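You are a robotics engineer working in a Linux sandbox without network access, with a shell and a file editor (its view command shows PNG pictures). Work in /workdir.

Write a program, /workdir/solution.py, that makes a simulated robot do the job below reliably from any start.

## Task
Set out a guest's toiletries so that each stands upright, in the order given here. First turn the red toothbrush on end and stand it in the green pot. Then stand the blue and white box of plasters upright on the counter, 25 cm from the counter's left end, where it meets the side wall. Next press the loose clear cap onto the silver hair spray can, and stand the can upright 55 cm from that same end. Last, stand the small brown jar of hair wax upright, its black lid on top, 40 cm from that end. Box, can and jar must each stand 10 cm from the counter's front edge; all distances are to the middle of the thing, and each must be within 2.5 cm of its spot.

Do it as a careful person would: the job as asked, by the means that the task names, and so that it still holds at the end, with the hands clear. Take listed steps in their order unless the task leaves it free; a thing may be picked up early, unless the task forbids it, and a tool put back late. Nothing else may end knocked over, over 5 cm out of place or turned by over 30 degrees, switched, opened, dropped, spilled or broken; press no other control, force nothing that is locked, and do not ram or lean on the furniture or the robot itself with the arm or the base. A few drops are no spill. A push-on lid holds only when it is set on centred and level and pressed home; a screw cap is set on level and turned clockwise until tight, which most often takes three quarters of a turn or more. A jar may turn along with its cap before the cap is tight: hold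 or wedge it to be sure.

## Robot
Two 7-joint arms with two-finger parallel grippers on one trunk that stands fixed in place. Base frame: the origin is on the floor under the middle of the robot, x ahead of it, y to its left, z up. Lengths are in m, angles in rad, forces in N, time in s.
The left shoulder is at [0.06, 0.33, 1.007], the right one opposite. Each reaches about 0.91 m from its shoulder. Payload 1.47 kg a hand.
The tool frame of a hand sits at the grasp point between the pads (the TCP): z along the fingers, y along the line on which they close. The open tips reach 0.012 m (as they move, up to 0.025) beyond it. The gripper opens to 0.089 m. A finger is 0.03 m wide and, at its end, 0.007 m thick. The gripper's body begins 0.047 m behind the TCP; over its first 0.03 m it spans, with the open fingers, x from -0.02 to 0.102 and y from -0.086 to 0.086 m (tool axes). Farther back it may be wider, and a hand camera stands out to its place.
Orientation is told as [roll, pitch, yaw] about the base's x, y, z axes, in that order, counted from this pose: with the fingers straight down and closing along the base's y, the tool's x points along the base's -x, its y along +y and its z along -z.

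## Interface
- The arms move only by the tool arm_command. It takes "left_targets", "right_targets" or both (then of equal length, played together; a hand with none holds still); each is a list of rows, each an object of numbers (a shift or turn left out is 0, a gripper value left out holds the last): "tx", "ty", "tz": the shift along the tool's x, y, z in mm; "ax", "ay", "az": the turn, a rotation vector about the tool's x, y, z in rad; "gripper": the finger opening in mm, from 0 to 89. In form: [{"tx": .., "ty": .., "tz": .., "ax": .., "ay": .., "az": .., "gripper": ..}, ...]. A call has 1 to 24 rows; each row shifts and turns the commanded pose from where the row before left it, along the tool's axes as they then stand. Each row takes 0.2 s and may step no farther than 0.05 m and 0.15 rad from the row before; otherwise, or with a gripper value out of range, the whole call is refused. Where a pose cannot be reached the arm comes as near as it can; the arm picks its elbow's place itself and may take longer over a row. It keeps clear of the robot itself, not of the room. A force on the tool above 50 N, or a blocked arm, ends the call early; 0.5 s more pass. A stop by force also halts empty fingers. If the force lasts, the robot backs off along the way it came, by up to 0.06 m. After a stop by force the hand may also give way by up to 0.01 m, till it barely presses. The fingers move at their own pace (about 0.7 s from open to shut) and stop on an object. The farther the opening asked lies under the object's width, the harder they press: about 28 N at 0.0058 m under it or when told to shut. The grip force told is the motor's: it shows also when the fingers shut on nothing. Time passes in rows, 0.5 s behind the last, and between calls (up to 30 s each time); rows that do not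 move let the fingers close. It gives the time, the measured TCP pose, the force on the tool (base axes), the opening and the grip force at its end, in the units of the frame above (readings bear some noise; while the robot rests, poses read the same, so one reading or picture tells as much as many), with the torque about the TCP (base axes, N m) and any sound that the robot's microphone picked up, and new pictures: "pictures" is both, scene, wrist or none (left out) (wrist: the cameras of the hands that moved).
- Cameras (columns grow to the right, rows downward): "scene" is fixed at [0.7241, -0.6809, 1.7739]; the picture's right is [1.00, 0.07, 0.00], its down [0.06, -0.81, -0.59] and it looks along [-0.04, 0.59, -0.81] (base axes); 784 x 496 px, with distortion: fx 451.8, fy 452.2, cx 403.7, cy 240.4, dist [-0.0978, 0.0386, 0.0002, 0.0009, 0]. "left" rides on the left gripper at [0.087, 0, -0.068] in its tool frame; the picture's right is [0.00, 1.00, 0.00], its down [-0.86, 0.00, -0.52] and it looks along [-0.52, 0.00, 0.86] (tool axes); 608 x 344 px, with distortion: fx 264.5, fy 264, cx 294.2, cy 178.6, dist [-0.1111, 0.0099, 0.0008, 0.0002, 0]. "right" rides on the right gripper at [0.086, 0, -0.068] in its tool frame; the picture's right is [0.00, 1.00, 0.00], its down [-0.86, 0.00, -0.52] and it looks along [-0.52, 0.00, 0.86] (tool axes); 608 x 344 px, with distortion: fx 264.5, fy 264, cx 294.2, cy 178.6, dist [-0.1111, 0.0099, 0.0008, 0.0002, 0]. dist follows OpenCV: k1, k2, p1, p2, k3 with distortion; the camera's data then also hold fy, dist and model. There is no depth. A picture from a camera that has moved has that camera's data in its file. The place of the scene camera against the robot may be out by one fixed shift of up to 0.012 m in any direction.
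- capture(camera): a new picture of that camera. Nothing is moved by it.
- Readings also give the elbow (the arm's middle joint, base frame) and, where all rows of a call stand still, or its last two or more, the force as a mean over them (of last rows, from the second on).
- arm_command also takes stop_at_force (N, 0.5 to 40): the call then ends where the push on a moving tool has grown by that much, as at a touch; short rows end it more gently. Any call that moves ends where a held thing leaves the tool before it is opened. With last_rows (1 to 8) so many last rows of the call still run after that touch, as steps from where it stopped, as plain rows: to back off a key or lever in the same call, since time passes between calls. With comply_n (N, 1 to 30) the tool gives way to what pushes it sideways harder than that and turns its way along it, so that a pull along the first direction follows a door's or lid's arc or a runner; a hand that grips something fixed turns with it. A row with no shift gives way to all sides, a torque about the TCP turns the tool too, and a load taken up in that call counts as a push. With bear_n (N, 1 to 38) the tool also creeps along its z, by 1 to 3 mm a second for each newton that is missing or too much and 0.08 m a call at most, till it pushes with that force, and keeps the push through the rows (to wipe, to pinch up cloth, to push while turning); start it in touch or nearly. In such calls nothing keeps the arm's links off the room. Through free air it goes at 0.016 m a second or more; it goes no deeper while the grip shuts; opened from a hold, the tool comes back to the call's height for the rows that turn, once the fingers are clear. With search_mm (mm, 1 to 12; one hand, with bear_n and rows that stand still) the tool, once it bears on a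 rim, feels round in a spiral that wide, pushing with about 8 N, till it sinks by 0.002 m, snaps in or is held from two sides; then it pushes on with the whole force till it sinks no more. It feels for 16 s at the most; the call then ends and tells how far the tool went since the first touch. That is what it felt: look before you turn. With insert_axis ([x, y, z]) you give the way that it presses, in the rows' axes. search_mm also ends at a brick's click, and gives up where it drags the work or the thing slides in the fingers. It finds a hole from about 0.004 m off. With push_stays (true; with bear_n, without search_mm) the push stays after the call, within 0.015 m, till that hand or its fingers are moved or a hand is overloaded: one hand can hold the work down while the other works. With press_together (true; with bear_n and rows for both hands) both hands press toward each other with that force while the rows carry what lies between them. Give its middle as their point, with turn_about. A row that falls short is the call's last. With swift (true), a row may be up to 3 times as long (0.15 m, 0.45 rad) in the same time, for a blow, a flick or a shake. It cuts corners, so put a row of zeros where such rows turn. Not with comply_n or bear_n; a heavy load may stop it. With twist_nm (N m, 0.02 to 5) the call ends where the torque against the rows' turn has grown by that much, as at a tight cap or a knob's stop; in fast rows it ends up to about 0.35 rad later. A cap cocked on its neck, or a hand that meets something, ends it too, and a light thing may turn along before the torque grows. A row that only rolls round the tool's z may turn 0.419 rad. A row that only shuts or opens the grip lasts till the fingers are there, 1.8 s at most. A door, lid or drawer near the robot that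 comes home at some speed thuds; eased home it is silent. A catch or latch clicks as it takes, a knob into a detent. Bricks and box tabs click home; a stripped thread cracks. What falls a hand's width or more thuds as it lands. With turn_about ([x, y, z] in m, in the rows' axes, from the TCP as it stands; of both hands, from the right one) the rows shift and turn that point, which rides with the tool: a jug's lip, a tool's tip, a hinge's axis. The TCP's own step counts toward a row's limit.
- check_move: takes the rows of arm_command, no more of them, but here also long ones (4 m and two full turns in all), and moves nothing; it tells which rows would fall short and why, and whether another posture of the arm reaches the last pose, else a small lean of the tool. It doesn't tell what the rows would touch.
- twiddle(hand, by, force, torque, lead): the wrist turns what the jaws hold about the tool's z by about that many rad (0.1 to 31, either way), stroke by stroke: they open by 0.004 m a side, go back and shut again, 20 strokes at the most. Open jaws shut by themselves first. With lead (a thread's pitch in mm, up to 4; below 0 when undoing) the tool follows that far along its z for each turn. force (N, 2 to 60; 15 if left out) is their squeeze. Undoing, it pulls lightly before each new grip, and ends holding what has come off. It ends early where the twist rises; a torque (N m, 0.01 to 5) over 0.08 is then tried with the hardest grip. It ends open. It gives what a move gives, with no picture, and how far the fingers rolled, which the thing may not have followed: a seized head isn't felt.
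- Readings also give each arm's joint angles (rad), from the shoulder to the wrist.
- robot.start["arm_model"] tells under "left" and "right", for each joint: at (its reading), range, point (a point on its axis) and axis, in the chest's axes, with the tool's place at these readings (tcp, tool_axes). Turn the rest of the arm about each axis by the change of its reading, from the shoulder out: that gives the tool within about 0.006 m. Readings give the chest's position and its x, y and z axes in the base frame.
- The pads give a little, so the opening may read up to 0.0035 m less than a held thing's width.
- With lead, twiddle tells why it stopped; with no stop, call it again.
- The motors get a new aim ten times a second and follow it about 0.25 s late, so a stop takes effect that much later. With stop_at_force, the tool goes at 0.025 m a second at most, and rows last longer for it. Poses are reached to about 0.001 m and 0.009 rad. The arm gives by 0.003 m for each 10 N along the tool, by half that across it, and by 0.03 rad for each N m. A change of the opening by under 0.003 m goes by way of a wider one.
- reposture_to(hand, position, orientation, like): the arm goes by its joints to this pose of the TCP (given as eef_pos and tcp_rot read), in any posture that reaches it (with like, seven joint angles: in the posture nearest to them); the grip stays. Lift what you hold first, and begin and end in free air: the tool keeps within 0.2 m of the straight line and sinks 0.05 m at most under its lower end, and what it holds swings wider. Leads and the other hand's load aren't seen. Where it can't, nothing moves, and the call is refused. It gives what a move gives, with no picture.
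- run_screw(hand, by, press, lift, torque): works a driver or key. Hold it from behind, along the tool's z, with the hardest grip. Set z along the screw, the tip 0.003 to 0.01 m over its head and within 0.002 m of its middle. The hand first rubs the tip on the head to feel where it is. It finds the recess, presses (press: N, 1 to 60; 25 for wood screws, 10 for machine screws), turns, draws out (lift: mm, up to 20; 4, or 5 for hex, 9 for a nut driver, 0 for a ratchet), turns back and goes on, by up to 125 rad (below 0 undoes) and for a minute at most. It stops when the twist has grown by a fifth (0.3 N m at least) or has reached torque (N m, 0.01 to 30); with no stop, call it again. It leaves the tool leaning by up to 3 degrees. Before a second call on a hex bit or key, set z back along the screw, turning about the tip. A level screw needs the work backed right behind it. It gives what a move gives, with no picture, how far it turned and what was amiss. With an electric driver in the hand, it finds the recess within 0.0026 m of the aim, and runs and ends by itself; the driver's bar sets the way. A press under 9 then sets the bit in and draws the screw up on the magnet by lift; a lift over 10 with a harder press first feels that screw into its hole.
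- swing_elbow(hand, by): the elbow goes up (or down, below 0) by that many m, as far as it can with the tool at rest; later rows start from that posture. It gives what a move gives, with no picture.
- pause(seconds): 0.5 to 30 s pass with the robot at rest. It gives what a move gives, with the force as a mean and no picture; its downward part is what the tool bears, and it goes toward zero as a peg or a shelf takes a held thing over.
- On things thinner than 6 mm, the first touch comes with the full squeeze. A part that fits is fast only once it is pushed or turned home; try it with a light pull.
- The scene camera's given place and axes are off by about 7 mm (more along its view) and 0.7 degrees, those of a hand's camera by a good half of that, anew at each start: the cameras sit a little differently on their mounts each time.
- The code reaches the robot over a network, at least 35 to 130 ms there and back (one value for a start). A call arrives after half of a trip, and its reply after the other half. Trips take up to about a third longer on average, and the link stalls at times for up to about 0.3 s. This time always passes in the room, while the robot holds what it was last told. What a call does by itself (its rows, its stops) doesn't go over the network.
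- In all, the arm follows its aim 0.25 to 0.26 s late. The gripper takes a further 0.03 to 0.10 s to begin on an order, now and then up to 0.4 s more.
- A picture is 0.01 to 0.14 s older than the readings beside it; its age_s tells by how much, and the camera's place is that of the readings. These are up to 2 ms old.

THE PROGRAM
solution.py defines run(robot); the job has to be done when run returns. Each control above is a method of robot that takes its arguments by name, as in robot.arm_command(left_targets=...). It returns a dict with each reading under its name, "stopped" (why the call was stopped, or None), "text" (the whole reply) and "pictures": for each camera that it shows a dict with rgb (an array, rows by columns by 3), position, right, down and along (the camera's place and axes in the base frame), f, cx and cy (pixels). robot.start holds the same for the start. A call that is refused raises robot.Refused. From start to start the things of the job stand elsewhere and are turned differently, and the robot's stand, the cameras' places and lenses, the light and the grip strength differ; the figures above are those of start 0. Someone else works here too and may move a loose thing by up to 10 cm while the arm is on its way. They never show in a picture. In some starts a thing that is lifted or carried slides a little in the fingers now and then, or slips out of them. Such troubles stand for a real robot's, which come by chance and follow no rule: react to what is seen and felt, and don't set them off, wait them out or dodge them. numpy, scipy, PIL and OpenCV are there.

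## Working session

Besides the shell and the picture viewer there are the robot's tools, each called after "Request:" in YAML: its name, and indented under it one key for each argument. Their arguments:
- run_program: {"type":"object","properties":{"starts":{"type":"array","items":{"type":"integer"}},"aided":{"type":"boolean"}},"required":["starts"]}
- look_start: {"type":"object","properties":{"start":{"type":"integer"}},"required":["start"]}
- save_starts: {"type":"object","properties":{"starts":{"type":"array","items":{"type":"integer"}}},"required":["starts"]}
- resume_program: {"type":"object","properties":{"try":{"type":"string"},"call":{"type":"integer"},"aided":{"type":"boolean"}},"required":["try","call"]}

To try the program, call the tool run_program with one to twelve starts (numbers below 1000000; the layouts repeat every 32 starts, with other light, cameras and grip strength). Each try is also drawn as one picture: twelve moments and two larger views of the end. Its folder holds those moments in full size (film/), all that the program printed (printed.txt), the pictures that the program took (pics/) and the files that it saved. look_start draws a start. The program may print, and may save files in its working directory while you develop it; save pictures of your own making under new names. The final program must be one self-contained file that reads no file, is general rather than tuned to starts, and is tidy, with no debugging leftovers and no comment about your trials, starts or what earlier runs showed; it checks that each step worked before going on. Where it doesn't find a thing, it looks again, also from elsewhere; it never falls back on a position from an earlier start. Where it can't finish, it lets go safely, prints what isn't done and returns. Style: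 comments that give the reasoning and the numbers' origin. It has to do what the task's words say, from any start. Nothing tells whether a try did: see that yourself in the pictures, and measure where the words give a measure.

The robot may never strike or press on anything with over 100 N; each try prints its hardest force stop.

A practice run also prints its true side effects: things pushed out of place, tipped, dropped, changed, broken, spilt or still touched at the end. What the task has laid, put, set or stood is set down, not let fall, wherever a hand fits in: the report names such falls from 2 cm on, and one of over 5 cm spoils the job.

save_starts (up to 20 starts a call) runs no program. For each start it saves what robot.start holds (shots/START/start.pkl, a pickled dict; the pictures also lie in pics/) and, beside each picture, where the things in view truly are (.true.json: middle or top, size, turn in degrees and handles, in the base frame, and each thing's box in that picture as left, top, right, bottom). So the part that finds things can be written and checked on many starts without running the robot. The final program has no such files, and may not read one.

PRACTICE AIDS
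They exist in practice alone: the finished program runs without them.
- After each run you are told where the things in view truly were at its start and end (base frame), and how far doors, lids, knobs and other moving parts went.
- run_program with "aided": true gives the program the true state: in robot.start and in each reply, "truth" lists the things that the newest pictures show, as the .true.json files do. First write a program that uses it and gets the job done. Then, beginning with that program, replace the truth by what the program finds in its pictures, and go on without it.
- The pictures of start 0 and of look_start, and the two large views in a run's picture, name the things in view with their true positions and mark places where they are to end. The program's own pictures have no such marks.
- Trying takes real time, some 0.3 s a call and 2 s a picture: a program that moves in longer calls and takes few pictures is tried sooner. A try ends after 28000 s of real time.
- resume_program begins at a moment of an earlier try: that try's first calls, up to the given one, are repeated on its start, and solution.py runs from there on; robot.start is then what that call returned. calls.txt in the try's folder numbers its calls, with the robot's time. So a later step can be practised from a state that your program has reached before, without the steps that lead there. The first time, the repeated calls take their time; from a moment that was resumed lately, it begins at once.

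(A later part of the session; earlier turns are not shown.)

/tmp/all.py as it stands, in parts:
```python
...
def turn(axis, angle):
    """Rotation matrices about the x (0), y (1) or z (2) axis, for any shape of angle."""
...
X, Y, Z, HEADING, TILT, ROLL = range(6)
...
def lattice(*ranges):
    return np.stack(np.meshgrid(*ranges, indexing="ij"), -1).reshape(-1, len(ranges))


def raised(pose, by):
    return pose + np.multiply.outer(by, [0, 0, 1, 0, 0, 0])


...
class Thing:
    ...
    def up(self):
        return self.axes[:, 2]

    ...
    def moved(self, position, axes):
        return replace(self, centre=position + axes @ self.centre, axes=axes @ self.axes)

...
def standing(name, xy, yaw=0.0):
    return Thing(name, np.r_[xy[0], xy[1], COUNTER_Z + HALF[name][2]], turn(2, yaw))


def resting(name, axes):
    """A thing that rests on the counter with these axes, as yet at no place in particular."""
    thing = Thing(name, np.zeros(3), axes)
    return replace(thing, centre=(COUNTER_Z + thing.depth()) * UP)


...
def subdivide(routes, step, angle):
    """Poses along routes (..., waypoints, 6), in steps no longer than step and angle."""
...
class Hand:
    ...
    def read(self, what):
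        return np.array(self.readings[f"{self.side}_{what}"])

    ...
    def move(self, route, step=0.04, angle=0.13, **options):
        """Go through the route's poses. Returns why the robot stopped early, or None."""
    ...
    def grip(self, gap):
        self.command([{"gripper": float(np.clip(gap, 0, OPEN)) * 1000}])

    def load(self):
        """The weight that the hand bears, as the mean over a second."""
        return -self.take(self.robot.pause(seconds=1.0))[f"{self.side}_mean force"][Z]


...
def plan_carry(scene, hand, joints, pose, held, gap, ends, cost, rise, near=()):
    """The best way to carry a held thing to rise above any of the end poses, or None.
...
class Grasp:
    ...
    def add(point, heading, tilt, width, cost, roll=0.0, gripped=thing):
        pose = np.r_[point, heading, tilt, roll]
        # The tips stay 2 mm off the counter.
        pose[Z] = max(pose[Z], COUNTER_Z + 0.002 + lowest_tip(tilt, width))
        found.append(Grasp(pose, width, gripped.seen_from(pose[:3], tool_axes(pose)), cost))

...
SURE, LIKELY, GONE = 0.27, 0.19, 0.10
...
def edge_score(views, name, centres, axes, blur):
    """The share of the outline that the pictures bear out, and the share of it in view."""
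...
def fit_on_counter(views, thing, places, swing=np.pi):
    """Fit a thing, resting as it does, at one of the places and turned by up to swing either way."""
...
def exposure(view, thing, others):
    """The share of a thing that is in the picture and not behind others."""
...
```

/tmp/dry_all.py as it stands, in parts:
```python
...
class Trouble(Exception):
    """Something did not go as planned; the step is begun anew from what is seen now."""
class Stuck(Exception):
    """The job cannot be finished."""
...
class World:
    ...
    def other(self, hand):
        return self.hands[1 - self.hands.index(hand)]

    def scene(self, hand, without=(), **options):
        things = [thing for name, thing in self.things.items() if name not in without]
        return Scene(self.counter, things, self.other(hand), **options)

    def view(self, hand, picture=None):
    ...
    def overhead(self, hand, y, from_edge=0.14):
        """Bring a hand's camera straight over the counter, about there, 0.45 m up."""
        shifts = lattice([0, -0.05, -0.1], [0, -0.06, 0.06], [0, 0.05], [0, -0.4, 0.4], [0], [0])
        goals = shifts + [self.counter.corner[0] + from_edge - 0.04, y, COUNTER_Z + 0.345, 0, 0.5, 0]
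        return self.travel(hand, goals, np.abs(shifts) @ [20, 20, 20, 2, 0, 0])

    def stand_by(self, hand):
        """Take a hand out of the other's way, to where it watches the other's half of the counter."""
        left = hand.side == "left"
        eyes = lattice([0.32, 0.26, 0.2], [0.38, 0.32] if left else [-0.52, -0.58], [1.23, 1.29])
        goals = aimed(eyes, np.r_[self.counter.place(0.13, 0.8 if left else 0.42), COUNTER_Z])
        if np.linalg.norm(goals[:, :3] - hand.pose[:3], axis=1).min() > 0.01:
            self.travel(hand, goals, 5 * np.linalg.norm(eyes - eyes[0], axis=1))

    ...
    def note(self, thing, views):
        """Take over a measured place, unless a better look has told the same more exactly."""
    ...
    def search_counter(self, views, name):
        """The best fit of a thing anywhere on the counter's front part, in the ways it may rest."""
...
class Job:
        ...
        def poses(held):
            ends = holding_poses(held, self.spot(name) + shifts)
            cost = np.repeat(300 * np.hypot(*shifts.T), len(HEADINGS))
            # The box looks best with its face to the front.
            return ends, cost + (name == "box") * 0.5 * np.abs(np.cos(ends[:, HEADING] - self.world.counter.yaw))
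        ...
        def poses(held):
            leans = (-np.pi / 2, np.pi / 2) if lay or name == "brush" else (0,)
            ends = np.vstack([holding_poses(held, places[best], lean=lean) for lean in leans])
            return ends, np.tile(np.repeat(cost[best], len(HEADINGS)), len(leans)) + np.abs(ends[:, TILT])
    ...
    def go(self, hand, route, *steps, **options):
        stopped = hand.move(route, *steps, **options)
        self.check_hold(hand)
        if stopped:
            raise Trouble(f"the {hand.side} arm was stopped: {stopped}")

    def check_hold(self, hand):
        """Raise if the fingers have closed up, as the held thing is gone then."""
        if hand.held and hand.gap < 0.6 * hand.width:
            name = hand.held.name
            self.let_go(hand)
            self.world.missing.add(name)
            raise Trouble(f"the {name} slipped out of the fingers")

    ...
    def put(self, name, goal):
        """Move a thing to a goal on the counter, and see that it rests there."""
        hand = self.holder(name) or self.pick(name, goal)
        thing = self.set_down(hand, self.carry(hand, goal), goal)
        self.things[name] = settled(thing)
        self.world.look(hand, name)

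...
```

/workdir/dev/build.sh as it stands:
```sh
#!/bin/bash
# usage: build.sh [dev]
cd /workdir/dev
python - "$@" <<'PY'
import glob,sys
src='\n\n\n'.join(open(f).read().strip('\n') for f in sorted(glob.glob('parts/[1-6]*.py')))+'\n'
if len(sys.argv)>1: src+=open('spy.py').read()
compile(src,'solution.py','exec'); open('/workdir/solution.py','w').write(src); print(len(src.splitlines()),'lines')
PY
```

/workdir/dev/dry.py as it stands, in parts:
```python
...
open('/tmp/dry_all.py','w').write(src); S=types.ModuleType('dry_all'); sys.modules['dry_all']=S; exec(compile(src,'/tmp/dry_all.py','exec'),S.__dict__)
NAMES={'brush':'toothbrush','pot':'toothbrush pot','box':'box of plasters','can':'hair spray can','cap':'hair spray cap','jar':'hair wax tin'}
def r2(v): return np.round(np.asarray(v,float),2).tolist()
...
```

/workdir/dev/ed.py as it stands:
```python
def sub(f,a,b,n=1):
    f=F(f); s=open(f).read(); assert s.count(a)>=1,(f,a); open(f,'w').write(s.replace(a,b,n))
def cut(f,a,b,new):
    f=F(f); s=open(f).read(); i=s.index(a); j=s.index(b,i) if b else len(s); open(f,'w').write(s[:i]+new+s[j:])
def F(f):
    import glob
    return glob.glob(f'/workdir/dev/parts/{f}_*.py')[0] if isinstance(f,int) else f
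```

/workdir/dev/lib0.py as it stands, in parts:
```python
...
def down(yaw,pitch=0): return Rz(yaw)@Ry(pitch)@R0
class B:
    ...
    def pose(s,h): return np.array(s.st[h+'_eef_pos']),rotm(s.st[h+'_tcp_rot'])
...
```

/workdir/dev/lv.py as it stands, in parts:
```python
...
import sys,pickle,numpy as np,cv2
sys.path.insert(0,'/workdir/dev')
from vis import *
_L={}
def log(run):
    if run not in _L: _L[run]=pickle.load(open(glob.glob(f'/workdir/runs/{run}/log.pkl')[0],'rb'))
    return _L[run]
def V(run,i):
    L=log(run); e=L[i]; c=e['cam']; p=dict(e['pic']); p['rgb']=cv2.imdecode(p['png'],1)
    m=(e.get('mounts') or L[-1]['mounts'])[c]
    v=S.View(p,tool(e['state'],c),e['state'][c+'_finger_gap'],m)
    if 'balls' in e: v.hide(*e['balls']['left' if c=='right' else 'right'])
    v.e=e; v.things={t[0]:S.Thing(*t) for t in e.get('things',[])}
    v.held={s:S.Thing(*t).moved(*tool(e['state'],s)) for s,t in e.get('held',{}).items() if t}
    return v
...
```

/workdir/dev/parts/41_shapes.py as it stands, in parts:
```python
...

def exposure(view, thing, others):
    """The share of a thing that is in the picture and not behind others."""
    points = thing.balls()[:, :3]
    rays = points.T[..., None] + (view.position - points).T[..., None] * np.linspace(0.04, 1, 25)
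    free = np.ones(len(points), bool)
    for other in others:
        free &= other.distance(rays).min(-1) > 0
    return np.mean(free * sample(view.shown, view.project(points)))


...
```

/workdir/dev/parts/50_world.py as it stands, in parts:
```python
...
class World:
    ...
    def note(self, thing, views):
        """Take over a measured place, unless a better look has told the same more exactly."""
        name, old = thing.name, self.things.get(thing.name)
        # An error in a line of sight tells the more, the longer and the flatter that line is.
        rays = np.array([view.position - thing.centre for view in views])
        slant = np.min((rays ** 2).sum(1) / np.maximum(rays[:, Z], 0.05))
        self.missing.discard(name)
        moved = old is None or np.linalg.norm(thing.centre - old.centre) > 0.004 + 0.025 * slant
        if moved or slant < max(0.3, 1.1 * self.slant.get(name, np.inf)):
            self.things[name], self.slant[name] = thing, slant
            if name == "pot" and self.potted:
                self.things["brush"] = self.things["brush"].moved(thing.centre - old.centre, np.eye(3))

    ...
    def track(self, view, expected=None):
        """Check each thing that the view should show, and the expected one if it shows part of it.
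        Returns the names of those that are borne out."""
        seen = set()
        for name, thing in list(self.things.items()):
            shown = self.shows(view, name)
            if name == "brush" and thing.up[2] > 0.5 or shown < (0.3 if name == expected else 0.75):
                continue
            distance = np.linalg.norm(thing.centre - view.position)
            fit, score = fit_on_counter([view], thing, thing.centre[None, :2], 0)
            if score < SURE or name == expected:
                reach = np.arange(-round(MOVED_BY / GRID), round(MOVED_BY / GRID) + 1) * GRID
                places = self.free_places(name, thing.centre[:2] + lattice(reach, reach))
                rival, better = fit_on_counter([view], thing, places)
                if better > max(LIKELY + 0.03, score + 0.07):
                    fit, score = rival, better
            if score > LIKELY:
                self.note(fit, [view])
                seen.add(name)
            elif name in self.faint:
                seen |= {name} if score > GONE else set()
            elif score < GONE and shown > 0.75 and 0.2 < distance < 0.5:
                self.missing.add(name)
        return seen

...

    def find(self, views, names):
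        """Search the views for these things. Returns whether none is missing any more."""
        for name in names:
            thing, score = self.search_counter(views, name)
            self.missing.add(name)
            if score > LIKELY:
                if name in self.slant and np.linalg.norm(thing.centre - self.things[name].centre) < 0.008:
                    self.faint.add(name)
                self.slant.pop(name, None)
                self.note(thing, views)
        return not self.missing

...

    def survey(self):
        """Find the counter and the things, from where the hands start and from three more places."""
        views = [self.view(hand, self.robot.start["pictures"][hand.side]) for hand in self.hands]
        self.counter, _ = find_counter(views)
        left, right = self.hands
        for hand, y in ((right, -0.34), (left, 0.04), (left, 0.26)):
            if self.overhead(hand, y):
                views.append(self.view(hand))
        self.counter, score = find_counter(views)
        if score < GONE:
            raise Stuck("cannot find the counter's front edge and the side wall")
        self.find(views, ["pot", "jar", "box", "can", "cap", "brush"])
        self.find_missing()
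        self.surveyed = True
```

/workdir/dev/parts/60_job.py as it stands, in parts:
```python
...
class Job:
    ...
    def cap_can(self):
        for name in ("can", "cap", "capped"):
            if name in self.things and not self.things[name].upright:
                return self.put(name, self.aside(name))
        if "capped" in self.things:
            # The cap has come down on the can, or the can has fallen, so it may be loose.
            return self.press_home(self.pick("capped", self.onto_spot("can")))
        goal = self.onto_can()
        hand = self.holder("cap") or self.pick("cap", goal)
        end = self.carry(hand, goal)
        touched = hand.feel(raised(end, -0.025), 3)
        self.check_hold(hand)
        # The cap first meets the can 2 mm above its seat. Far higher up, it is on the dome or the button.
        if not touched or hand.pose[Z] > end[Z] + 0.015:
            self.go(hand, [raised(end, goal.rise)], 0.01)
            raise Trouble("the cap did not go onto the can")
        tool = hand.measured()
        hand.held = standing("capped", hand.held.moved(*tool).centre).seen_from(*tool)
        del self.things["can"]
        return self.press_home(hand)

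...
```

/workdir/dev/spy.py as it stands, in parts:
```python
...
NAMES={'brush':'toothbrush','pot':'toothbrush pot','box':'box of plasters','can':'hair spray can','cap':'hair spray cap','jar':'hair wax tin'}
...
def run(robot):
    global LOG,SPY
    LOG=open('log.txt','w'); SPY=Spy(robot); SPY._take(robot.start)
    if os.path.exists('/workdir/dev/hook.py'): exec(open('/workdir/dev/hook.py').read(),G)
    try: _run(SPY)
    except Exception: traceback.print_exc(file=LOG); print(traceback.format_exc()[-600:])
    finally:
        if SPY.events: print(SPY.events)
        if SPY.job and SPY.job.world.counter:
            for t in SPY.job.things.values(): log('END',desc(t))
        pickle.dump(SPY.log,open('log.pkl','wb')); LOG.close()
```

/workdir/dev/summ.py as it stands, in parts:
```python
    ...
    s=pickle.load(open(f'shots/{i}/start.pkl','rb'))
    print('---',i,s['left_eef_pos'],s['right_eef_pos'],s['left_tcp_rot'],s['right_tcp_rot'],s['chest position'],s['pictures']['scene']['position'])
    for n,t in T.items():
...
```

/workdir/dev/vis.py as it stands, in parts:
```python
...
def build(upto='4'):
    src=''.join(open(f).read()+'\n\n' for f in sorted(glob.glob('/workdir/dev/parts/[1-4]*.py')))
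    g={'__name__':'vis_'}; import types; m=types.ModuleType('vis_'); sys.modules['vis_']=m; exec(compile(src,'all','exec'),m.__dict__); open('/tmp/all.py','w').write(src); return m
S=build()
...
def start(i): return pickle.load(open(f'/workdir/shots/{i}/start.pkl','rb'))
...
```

View /tmp/v.png

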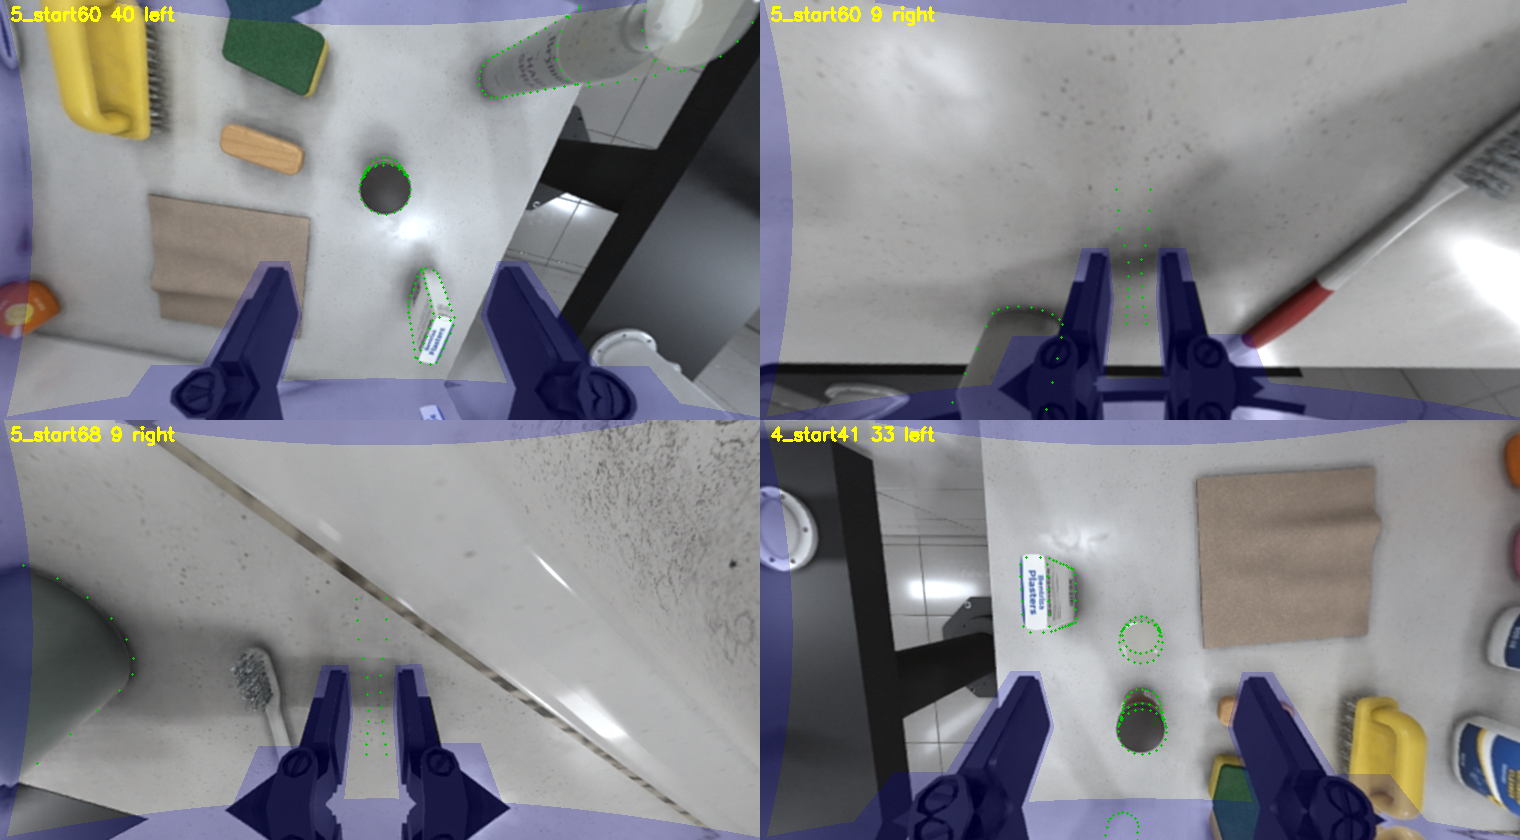

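```bash
cd /workdir/dev; export OMP_NUM_THREADS=1 OPENBLAS_NUM_THREADS=1; cat > /tmp/t_gone.py <<'E'
import sys; sys.path.insert(0,'/workdir/dev')
from lv import *
import os,lv
rng=np.random.default_rng(0); R=[]
for run in sorted(os.path.basename(p) for p in glob.glob('/workdir/runs/01[45]*'))[int(sys.argv[1])::2]:
    L=log(run)
    for i in range(5,len(L)):
        v=V(run,i)
        for name,th in v.things.items():
            if name=='brush' and th.up[2]>.5: continue
            t=v.e['truth'].get(NAMES['can' if name=='capped' else name])
            if not t or np.linalg.norm((th.centre-t['centre'])[:2])>.008: continue
            a=rng.uniform(0,6.28); sh=rng.uniform(.04,.1)*np.array([np.cos(a),np.sin(a),0])
            for k,x in enumerate((th,th.moved(sh,np.eye(3)))):
                d=np.linalg.norm(x.centre-v.position)
                others=[o for o in [*v.things.values(),*v.held.values()] if o.name!=name and (name,o.name)!=('can','cap')]
                if d>.5: continue
                e=S.exposure(v,x,others)
                if e<.3: continue
                f,s=S.fit_on_counter([v],x,x.centre[None,:2],0)
                c=x.centre+S.lattice(*np.outer([.002,.002],[-2,-1,0,1,2]),[0]); A=np.tile(x.axes,(len(c),1,1))
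                es=S.edge_score([v],name,c,A,1.0 if 0 else .6)[0].max()
                R.append((run,i,name,k,d,e,s,es))
    lv._L.clear()
pickle.dump(R,open(f'/tmp/gone{sys.argv[1]}.pkl','wb'))
E
python /tmp/t_gone.py 0 & python /tmp/t_gone.py 1; wait; python - <<'E'
import pickle,numpy as np
R=pickle.load(open('/tmp/gone0.pkl','rb'))+pickle.load(open('/tmp/gone1.pkl','rb'))
for name in ['brush','pot','box','can','cap','capped','jar']:
    for lab,f in (('mid',lambda r:r[4]>.2 and r[5]>.75),('close',lambda r:r[4]<=.2 and r[5]>.3)):
        for k in (0,1):
            a=np.array([r[6:] for r in R if r[2]==name and r[3]==k and f(r)])
            if len(a): print(name,lab,'there' if k==0 else 'gone ',len(a),'score',np.percentile(a[:,0],[0,5,50,90,100]).round(2),'edge',np.percentile(a[:,1],[0,5,50,90,100]).round(2),'both<.1',np.mean(a.max(1)<.1).round(2),'s<.1,e<.15',np.mean((a[:,0]<.1)&(a[:,1]<.15)).round(2))
print([ (r[0],r[1],r[2],np.round(r[4:],2).tolist()) for r in R if r[3]==0 and r[6]<.1 and r[7]<.17 and (r[5]>.75 or r[4]<.2)])
E
```

```text
brush mid there 6 score [0.54 0.55 0.57 0.61 0.62] edge [0.45 0.47 0.51 0.57 0.58] both<.1 0.0 s<.1,e<.15 0.0
brush mid gone  11 score [-0.   -0.    0.    0.11  0.13] edge [-0.03 -0.03  0.02  0.15  0.24] both<.1 0.73 s<.1,e<.15 0.82
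brush close there 45 score [0.32 0.44 0.53 0.6  0.64] edge [0.21 0.42 0.48 0.56 0.6 ] both<.1 0.0 s<.1,e<.15 0.0
brush close gone  31 score [0.   0.   0.   0.01 0.17] edge [0.01 0.02 0.05 0.25 0.33] both<.1 0.81 s<.1,e<.15 0.84
pot mid there 243 score [0.24 0.31 0.35 0.41 0.52] edge [0.24 0.29 0.34 0.4  0.52] both<.1 0.0 s<.1,e<.15 0.0
pot mid gone  237 score [-0.02 -0.    0.    0.03  0.11] edge [-0.06 -0.03  0.01  0.06  0.15] both<.1 0.97 s<.1,e<.15 0.98
pot close there 4 score [0.15 0.16 0.18 0.2  0.21] edge [0.11 0.12 0.15 0.19 0.21] both<.1 0.0 s<.1,e<.15 0.0
pot close gone  7 score [0.   0.   0.   0.01 0.02] edge [0.01 0.01 0.02 0.02 0.02] both<.1 1.0 s<.1,e<.15 1.0
box mid there 196 score [0.01 0.26 0.36 0.42 0.5 ] edge [0.19 0.25 0.34 0.4  0.45] both<.1 0.0 s<.1,e<.15 0.0
box mid gone  192 score [-0.    0.    0.    0.1   0.26] edge [-0.03 -0.01  0.03  0.11  0.26] both<.1 0.83 s<.1,e<.15 0.9
box close there 71 score [0.01 0.01 0.41 0.45 0.48] edge [0.12 0.19 0.36 0.42 0.46] both<.1 0.0 s<.1,e<.15 0.01
box close gone  66 score [0.   0.   0.   0.   0.19] edge [-0.01  0.01  0.04  0.09  0.17] both<.1 0.89 s<.1,e<.15 0.94
can mid there 117 score [0.12 0.27 0.33 0.4  0.44] edge [0.19 0.23 0.32 0.39 0.44] both<.1 0.0 s<.1,e<.15 0.0
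can mid gone  116 score [-0.01  0.    0.03  0.12  0.23] edge [-0.06 -0.01  0.03  0.11  0.2 ] both<.1 0.83 s<.1,e<.15 0.88
can close there 3 score [0.09 0.1  0.11 0.15 0.15] edge [0.13 0.14 0.14 0.18 0.19] both<.1 0.0 s<.1,e<.15 0.0
can close gone  8 score [0.   0.   0.01 0.06 0.07] edge [0.01 0.01 0.01 0.08 0.09] both<.1 1.0 s<.1,e<.15 1.0
cap mid there 150 score [0.06 0.28 0.36 0.41 0.47] edge [0.15 0.28 0.35 0.4  0.47] both<.1 0.0 s<.1,e<.15 0.0
cap mid gone  105 score [-0.    0.    0.    0.02  0.1 ] edge [-0.03 -0.01  0.03  0.08  0.17] both<.1 0.93 s<.1,e<.15 0.99
cap close there 59 score [0.2  0.24 0.34 0.43 0.45] edge [0.16 0.22 0.31 0.41 0.46] both<.1 0.0 s<.1,e<.15 0.0
cap close gone  49 score [0.   0.   0.   0.02 0.07] edge [-0.01  0.    0.03  0.07  0.11] both<.1 0.98 s<.1,e<.15 1.0
capped mid there 86 score [0.04 0.3  0.38 0.43 0.46] edge [0.27 0.3  0.36 0.41 0.46] both<.1 0.0 s<.1,e<.15 0.0
capped mid gone  76 score [-0.01 -0.    0.    0.05  0.19] edge [-0.03 -0.    0.03  0.09  0.15] both<.1 0.89 s<.1,e<.15 0.97
capped close there 26 score [0.04 0.05 0.09 0.13 0.38] edge [0.08 0.09 0.15 0.25 0.36] both<.1 0.15 s<.1,e<.15 0.54
capped close gone  19 score [0.   0.01 0.02 0.05 0.06] edge [0.   0.01 0.02 0.04 0.09] both<.1 1.0 s<.1,e<.15 1.0
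jar mid there 164 score [0.28 0.41 0.5  0.68 0.7 ] edge [0.3  0.39 0.47 0.62 0.69] both<.1 0.0 s<.1,e<.15 0.0
jar mid gone  166 score [-0.01 -0.    0.    0.01  0.09] edge [-0.04 -0.02  0.02  0.07  0.13] both<.1 0.98 s<.1,e<.15 1.0
jar close there 106 score [0.18 0.24 0.49 0.53 0.56] edge [0.13 0.17 0.42 0.49 0.54] both<.1 0.0 s<.1,e<.15 0.0
jar close gone  79 score [-0.01  0.    0.    0.01  0.08] edge [-0.03 -0.    0.03  0.08  0.11] both<.1 0.99 s<.1,e<.15 1.0
[('014_start41', 50, 'capped', [0.19, 0.43, 0.09, 0.17]), ('014_start51', 28, 'box', [0.1, 0.39, 0.01, 0.12]), ('014_start51', 40, 'capped', [0.13, 0.33, 0.05, 0.09]), ('014_start51', 42, 'capped', [0.15, 0.44, 0.09, 0.15]), ('014_start53', 40, 'capped', [0.16, 0.38, 0.08, 0.15]), ('015_start58', 41, 'capped', [0.18, 0.38, 0.08, 0.14]), ('015_start62', 40, 'capped', [0.13, 0.33, 0.04, 0.08]), ('015_start62', 42, 'capped', [0.15, 0.43, 0.08, 0.13]), ('015_start65', 55, 'capped', [0.16, 0.38, 0.07, 0.1]), ('015_start67', 25, 'can', [0.14, 0.3, 0.05, 0.1]), ('015_start67', 36, 'capped', [0.18, 0.38, 0.08, 0.14]), ('014_start50', 39, 'capped', [0.14, 0.38, 0.07, 0.13]), ('014_start52', 40, 'capped', [0.14, 0.33, 0.06, 0.09]), ('014_start52', 42, 'capped', [0.15, 0.43, 0.09, 0.14]), ('014_start63', 7, 'can', [0.16, 0.3, 0.0, 0.09]), ('015_start57', 37, 'capped', [0.18, 0.38, 0.07, 0.14]), ('015_start64', 39, 'capped', [0.18, 0.33, 0.05, 0.09]), ('015_start68', 52, 'capped', [0.16, 0.38, 0.07, 0.14])]
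```

```bash
cd /workdir/dev; export OMP_NUM_THREADS=1 OPENBLAS_NUM_THREADS=1; cat > /tmp/t_seat.py <<'E'
import sys; sys.path.insert(0,'/workdir/dev')
from lv import *
import os,lv
R=[]
for run in sorted(os.path.basename(p) for p in glob.glob('/workdir/runs/01[45]*')):
    L=log(run); out=[]
    for i in [2,3,4,len(L)-2,len(L)-1]:
        v=V(run,i); t=v.e['truth'].get('hair spray can')
        can=S.standing('can',t['centre'])
        if S.exposure(v,can,[])<.75: continue
        f,s=S.fit_on_counter([v],can,can.centre[None,:2],0)
        g,s2=S.fit_on_counter([v],S.standing('capped',t['centre']),can.centre[None,:2],0)
        c=f.centre+[0,0,S.CAP_SEAT+.03-.1025]+S.lattice(*np.outer([.002,.002],[-1,0,1]),[0]); A=np.tile(np.eye(3),(len(c),1,1))
        es=S.edge_score([v],'cap',c,A,.6)[0].max()
        R.append((i>4,s,s2,es))
    lv._L.clear()
R=np.array(R)
for k in (0,1):
    a=R[R[:,0]==k]; print('capped' if k else 'bare',len(a))
    for j,n in ((1,'can'),(2,'capped'),(3,'seat')): print('  ',n,np.percentile(a[:,j],[0,10,50,90,100]).round(2))
    print('   capped-can',np.percentile(a[:,2]-a[:,1],[0,10,50,90,100]).round(2))
E
python /tmp/t_seat.py
```

```text
bare 50
   can [0.24 0.31 0.36 0.42 0.45]
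   capped [0.01 0.01 0.06 0.19 0.27]
   seat [0.04 0.08 0.1  0.21 0.26]
   capped-can [-0.42 -0.39 -0.3  -0.18  0.01]
capped 38
   can [0.24 0.25 0.28 0.33 0.36]
   capped [0.31 0.36 0.39 0.43 0.46]
   seat [0.22 0.25 0.31 0.35 0.38]
   capped-can [0.03 0.06 0.11 0.14 0.15]
```

```bash
cd /workdir/dev; export OMP_NUM_THREADS=1 OPENBLAS_NUM_THREADS=1; cat > /tmp/e2.py <<'E'
import sys; sys.path.insert(0,'/workdir/dev')
from ed import *
sub(41,'def exposure(view','''def outline_is_there(view, thing):
    """Whether the outline alone fits within 4 mm of its place; colours fail where a thing is cut off."""
    centres = thing.centre + lattice(*np.outer([0.002, 0.002], range(-2, 3)), [0])
    return edge_score([view], thing.name, centres, np.tile(thing.axes, (len(centres), 1, 1)), 0.6)[0].max() > 0.13


def exposure(view''')
sub(50,"elif score < GONE and shown > 0.75 and 0.2 < distance < 0.5:","elif score < GONE and shown > 0.75 and 0.2 < distance < 0.5 and not outline_is_there(view, thing):")
cut(50,'    def find(self','    def survey','''    def join_cap(self, views):
        """If the can fits better with the cap on than without, the two are one thing from now on."""
        can = self.things["can"]
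        (_, bare), (capped, score) = (fit_on_counter(views, resting(name, can.axes), can.centre[None, :2], 0)
                                      for name in ("can", "capped"))
        if score < max(bare, LIKELY):
            return False
        del self.things["can"], self.things["cap"]
        self.missing -= {"can", "cap"}
        self.note(capped, views)
        return True

    def find(self, views, names):
        """Search the views for these things. Returns whether none is missing any more."""
        for name in names:
            if name == "cap" and self.surveyed and self.join_cap(views):
                continue
            thing, score = self.search_counter(views, name)
            self.missing.add(name)
            if score > LIKELY:
                self.slant.pop(name, None)
                self.note(thing, views)
        return not self.missing

    def find_missing(self):
        """Look from one place after another, nearest first, until nothing is missing."""
        if not self.missing:
            return
        lost = [self.things[name] for name in self.missing if name in self.things]
        middle = np.mean([thing.centre[Y] for thing in lost]) if lost else 0.0
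        measured = [thing for thing in lost if thing.name in self.slant]
        if "capped" in self.missing:
            # A fall may have knocked the cap off.
            capped = self.things.pop("capped")
            self.things.update(can=replace(capped, name="can"), cap=replace(capped, name="cap"))
            self.missing ^= {"capped", "can", "cap"}
        views = []
        for aside, from_edge in ((0.1, 0.14), (-0.1, 0.14), (0, 0.26), (0, 0.04), (0.3, 0.2), (-0.3, 0.2)):
            y = min(middle + aside, self.counter.corner[1] - 0.2)
            hand = self.hands[0 if y > -0.12 else 1]
            if abs(self.other(hand).pose[Y] - y) < 0.35:
                self.stand_by(self.other(hand))
            if self.overhead(hand, y, from_edge):
                views.append(self.view(hand))
                if len(views) > 1 and self.find(views[-2:], sorted(self.missing)):
                    self.faint |= {old.name for old in measured if old.name in self.things
                                   and np.linalg.norm(self.things[old.name].centre - old.centre) < 0.008}
                    return
        raise Stuck("cannot find the " + " and the ".join(sorted(self.missing)))

''')
sub(50,'''        self.missing.discard(name)
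        moved = old is None or''','''        self.missing.discard(name)
        moved = old is None or''')
sub(60,'''                return self.put(name, self.aside(name))
        if "capped"''','''                return self.put(name, self.aside(name, lay=self.things[name].up[2] < -0.7))
        if "capped"''')
sub(60,'''            self.go(hand, [raised(end, goal.rise)], 0.01)
            raise Trouble("the cap did not go onto the can")''','''            closed = touched and abs(hand.pose[Z] - end[Z] - (goal.rise - 0.025)) < 0.008
            self.go(hand, [raised(end, goal.rise)], 0.01)
            if closed:
                # A cap that has fallen looks the same either way up; this one has its closed end down.
                hand.held = replace(hand.held, axes=hand.held.axes @ turn(1, np.pi))
                self.put("cap", self.aside("cap", lay=True))
            raise Trouble("the cap did not go onto the can")''')
E
python /tmp/e2.py; cat > hook_drop.py <<'E'
# forced slip-outs for testing: DROPS maps layout signature -> (name, height over the counter at least, nth carry)
import os
_plan=eval(open('/workdir/dev/drops.txt').read())
_n=int(os.getcwd().split('start')[-1]) if 'start' in os.getcwd() else None
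log('cwd',os.getcwd(),_n)
E
ls -la ../runs/015_start56; head -3 ../runs/015_start56/log.txt; grep -n "cwd\|getcwd" -r ../runs/*/printed.txt | head
```

```text
total 18132
drwxr-xr-x  4 agent agent     4096 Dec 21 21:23 .
drwxr-xr-x 51 agent agent     4096 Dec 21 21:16 ..
-rw-r--r--  1 agent agent     2859 Jan  1  1970 calls.txt
drwxr-xr-x  2 agent agent     4096 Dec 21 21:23 film
-rw-r--r--  1 agent agent  1620733 Jan  1  1970 film.png
-rw-r--r--  1 agent agent 16788424 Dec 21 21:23 log.pkl
-rw-r--r--  1 agent agent    24965 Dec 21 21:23 log.txt
drwxr-xr-x  2 agent agent     4096 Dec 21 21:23 pics
-rw-r--r--  1 agent agent      153 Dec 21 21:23 printed.txt
-rw-r--r--  1 agent agent    97409 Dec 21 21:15 solution.py
[  0    0.0]     view left 2 [0.36, 0.14, 1.21, 3.14, -0.0, 0.0]
[  0    0.0]    calib [86.2, -0.4, -70.5, 6.0] 0.56
[  0    0.0]     view right 2 [0.38, -0.09, 1.18, 3.14, -0.0, 0.0]
```

```bash
cd /workdir/dev; export OMP_NUM_THREADS=1 OPENBLAS_NUM_THREADS=1; rm hook_drop.py; python - <<'E'
import pickle,json
sys_plan={0:('cap','top',0,0),1:('cap','frac',.8,0),2:('cap','frac',.6,0),3:('brush','frac',.8,0),6:('brush','top',0,0),7:('box','tip',.05,.7),8:('jar','tip',.05,1.0),9:('capped','tip',.03,.4),10:('cap','tip',.05,1.2),11:('cap','frac',.9,0),12:('brush','frac',.6,0),13:('box','tip',.08,.4)}
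plan={round(float(pickle.load(open(f'../shots/{i}/start.pkl','rb'))['left_eef_pos'][0]),4):v for i,v in sys_plan.items()}
assert len(plan)==len(sys_plan)
open('hook_drop.py','w').write(f'''
PLAN={plan}
_carry=Job.carry; _done=[]
def carry(j,hand,goal):
    sc=PLAN.get(round(float(SPY.start['left_eef_pos'][0]),4))
    if not sc or _done or hand.held.name!=sc[0]: return _carry(j,hand,goal)
    _done.append(1); w=j.world; w.stand_by(w.other(hand))
    _,route,end=plan_carry(w.scene(hand),hand,hand.joints,hand.pose,hand.held,hand.width,*goal.poses(hand.held),goal.rise,goal.into)
    path=subdivide(route,.02,.1)
    if sc[1]=='top': hand.move(path[1:],.03)
    elif sc[1]=='frac': hand.move(path[1:int(len(path)*sc[2])],.03)
    else:
        hand.move(path[1:],.03); p=raised(hand.pose,sc[2]+.03); q=p.copy(); q[TILT]+=sc[3]*(1 if p[TILT]<.1 else -1); hand.move([p,q])
    log('!! FORCED DROP',sc,r2(hand.pose)); print('forced',sc)
    hand.grip(hand.width+.02); hand.load()
    if sc[1]=='top': hand.move([raised(hand.pose,.04)])
    hand.grip(0); j.check_hold(hand); log('!! still held'); return _carry(j,hand,goal)
Job.carry=carry
''')
E
python - <<'E'
import sys; sys.path.insert(0,'/workdir/dev')
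from ed import *
sub('/workdir/dev/spy.py',"    if os.path.exists('/workdir/dev/hook.py'): exec(open('/workdir/dev/hook.py').read(),G)\n","")
sub('/workdir/dev/build.sh',"if len(sys.argv)>1: src+=open('spy.py').read()","if len(sys.argv)>1: src+=open('spy.py').read()+''.join(open(f).read() for f in sys.argv[2:])")
E
./build.sh dev hook_drop.py; python dry.py 3
```

```text
1913 lines
3 ok rows 644 17s r:brush[1.57, 0.0, 0.0] l:box[5.59, -0.35, 0.16] l:cap[5.24, 0.0, 0.0] l:jar[4.97, 0.0, 0.0] 
```

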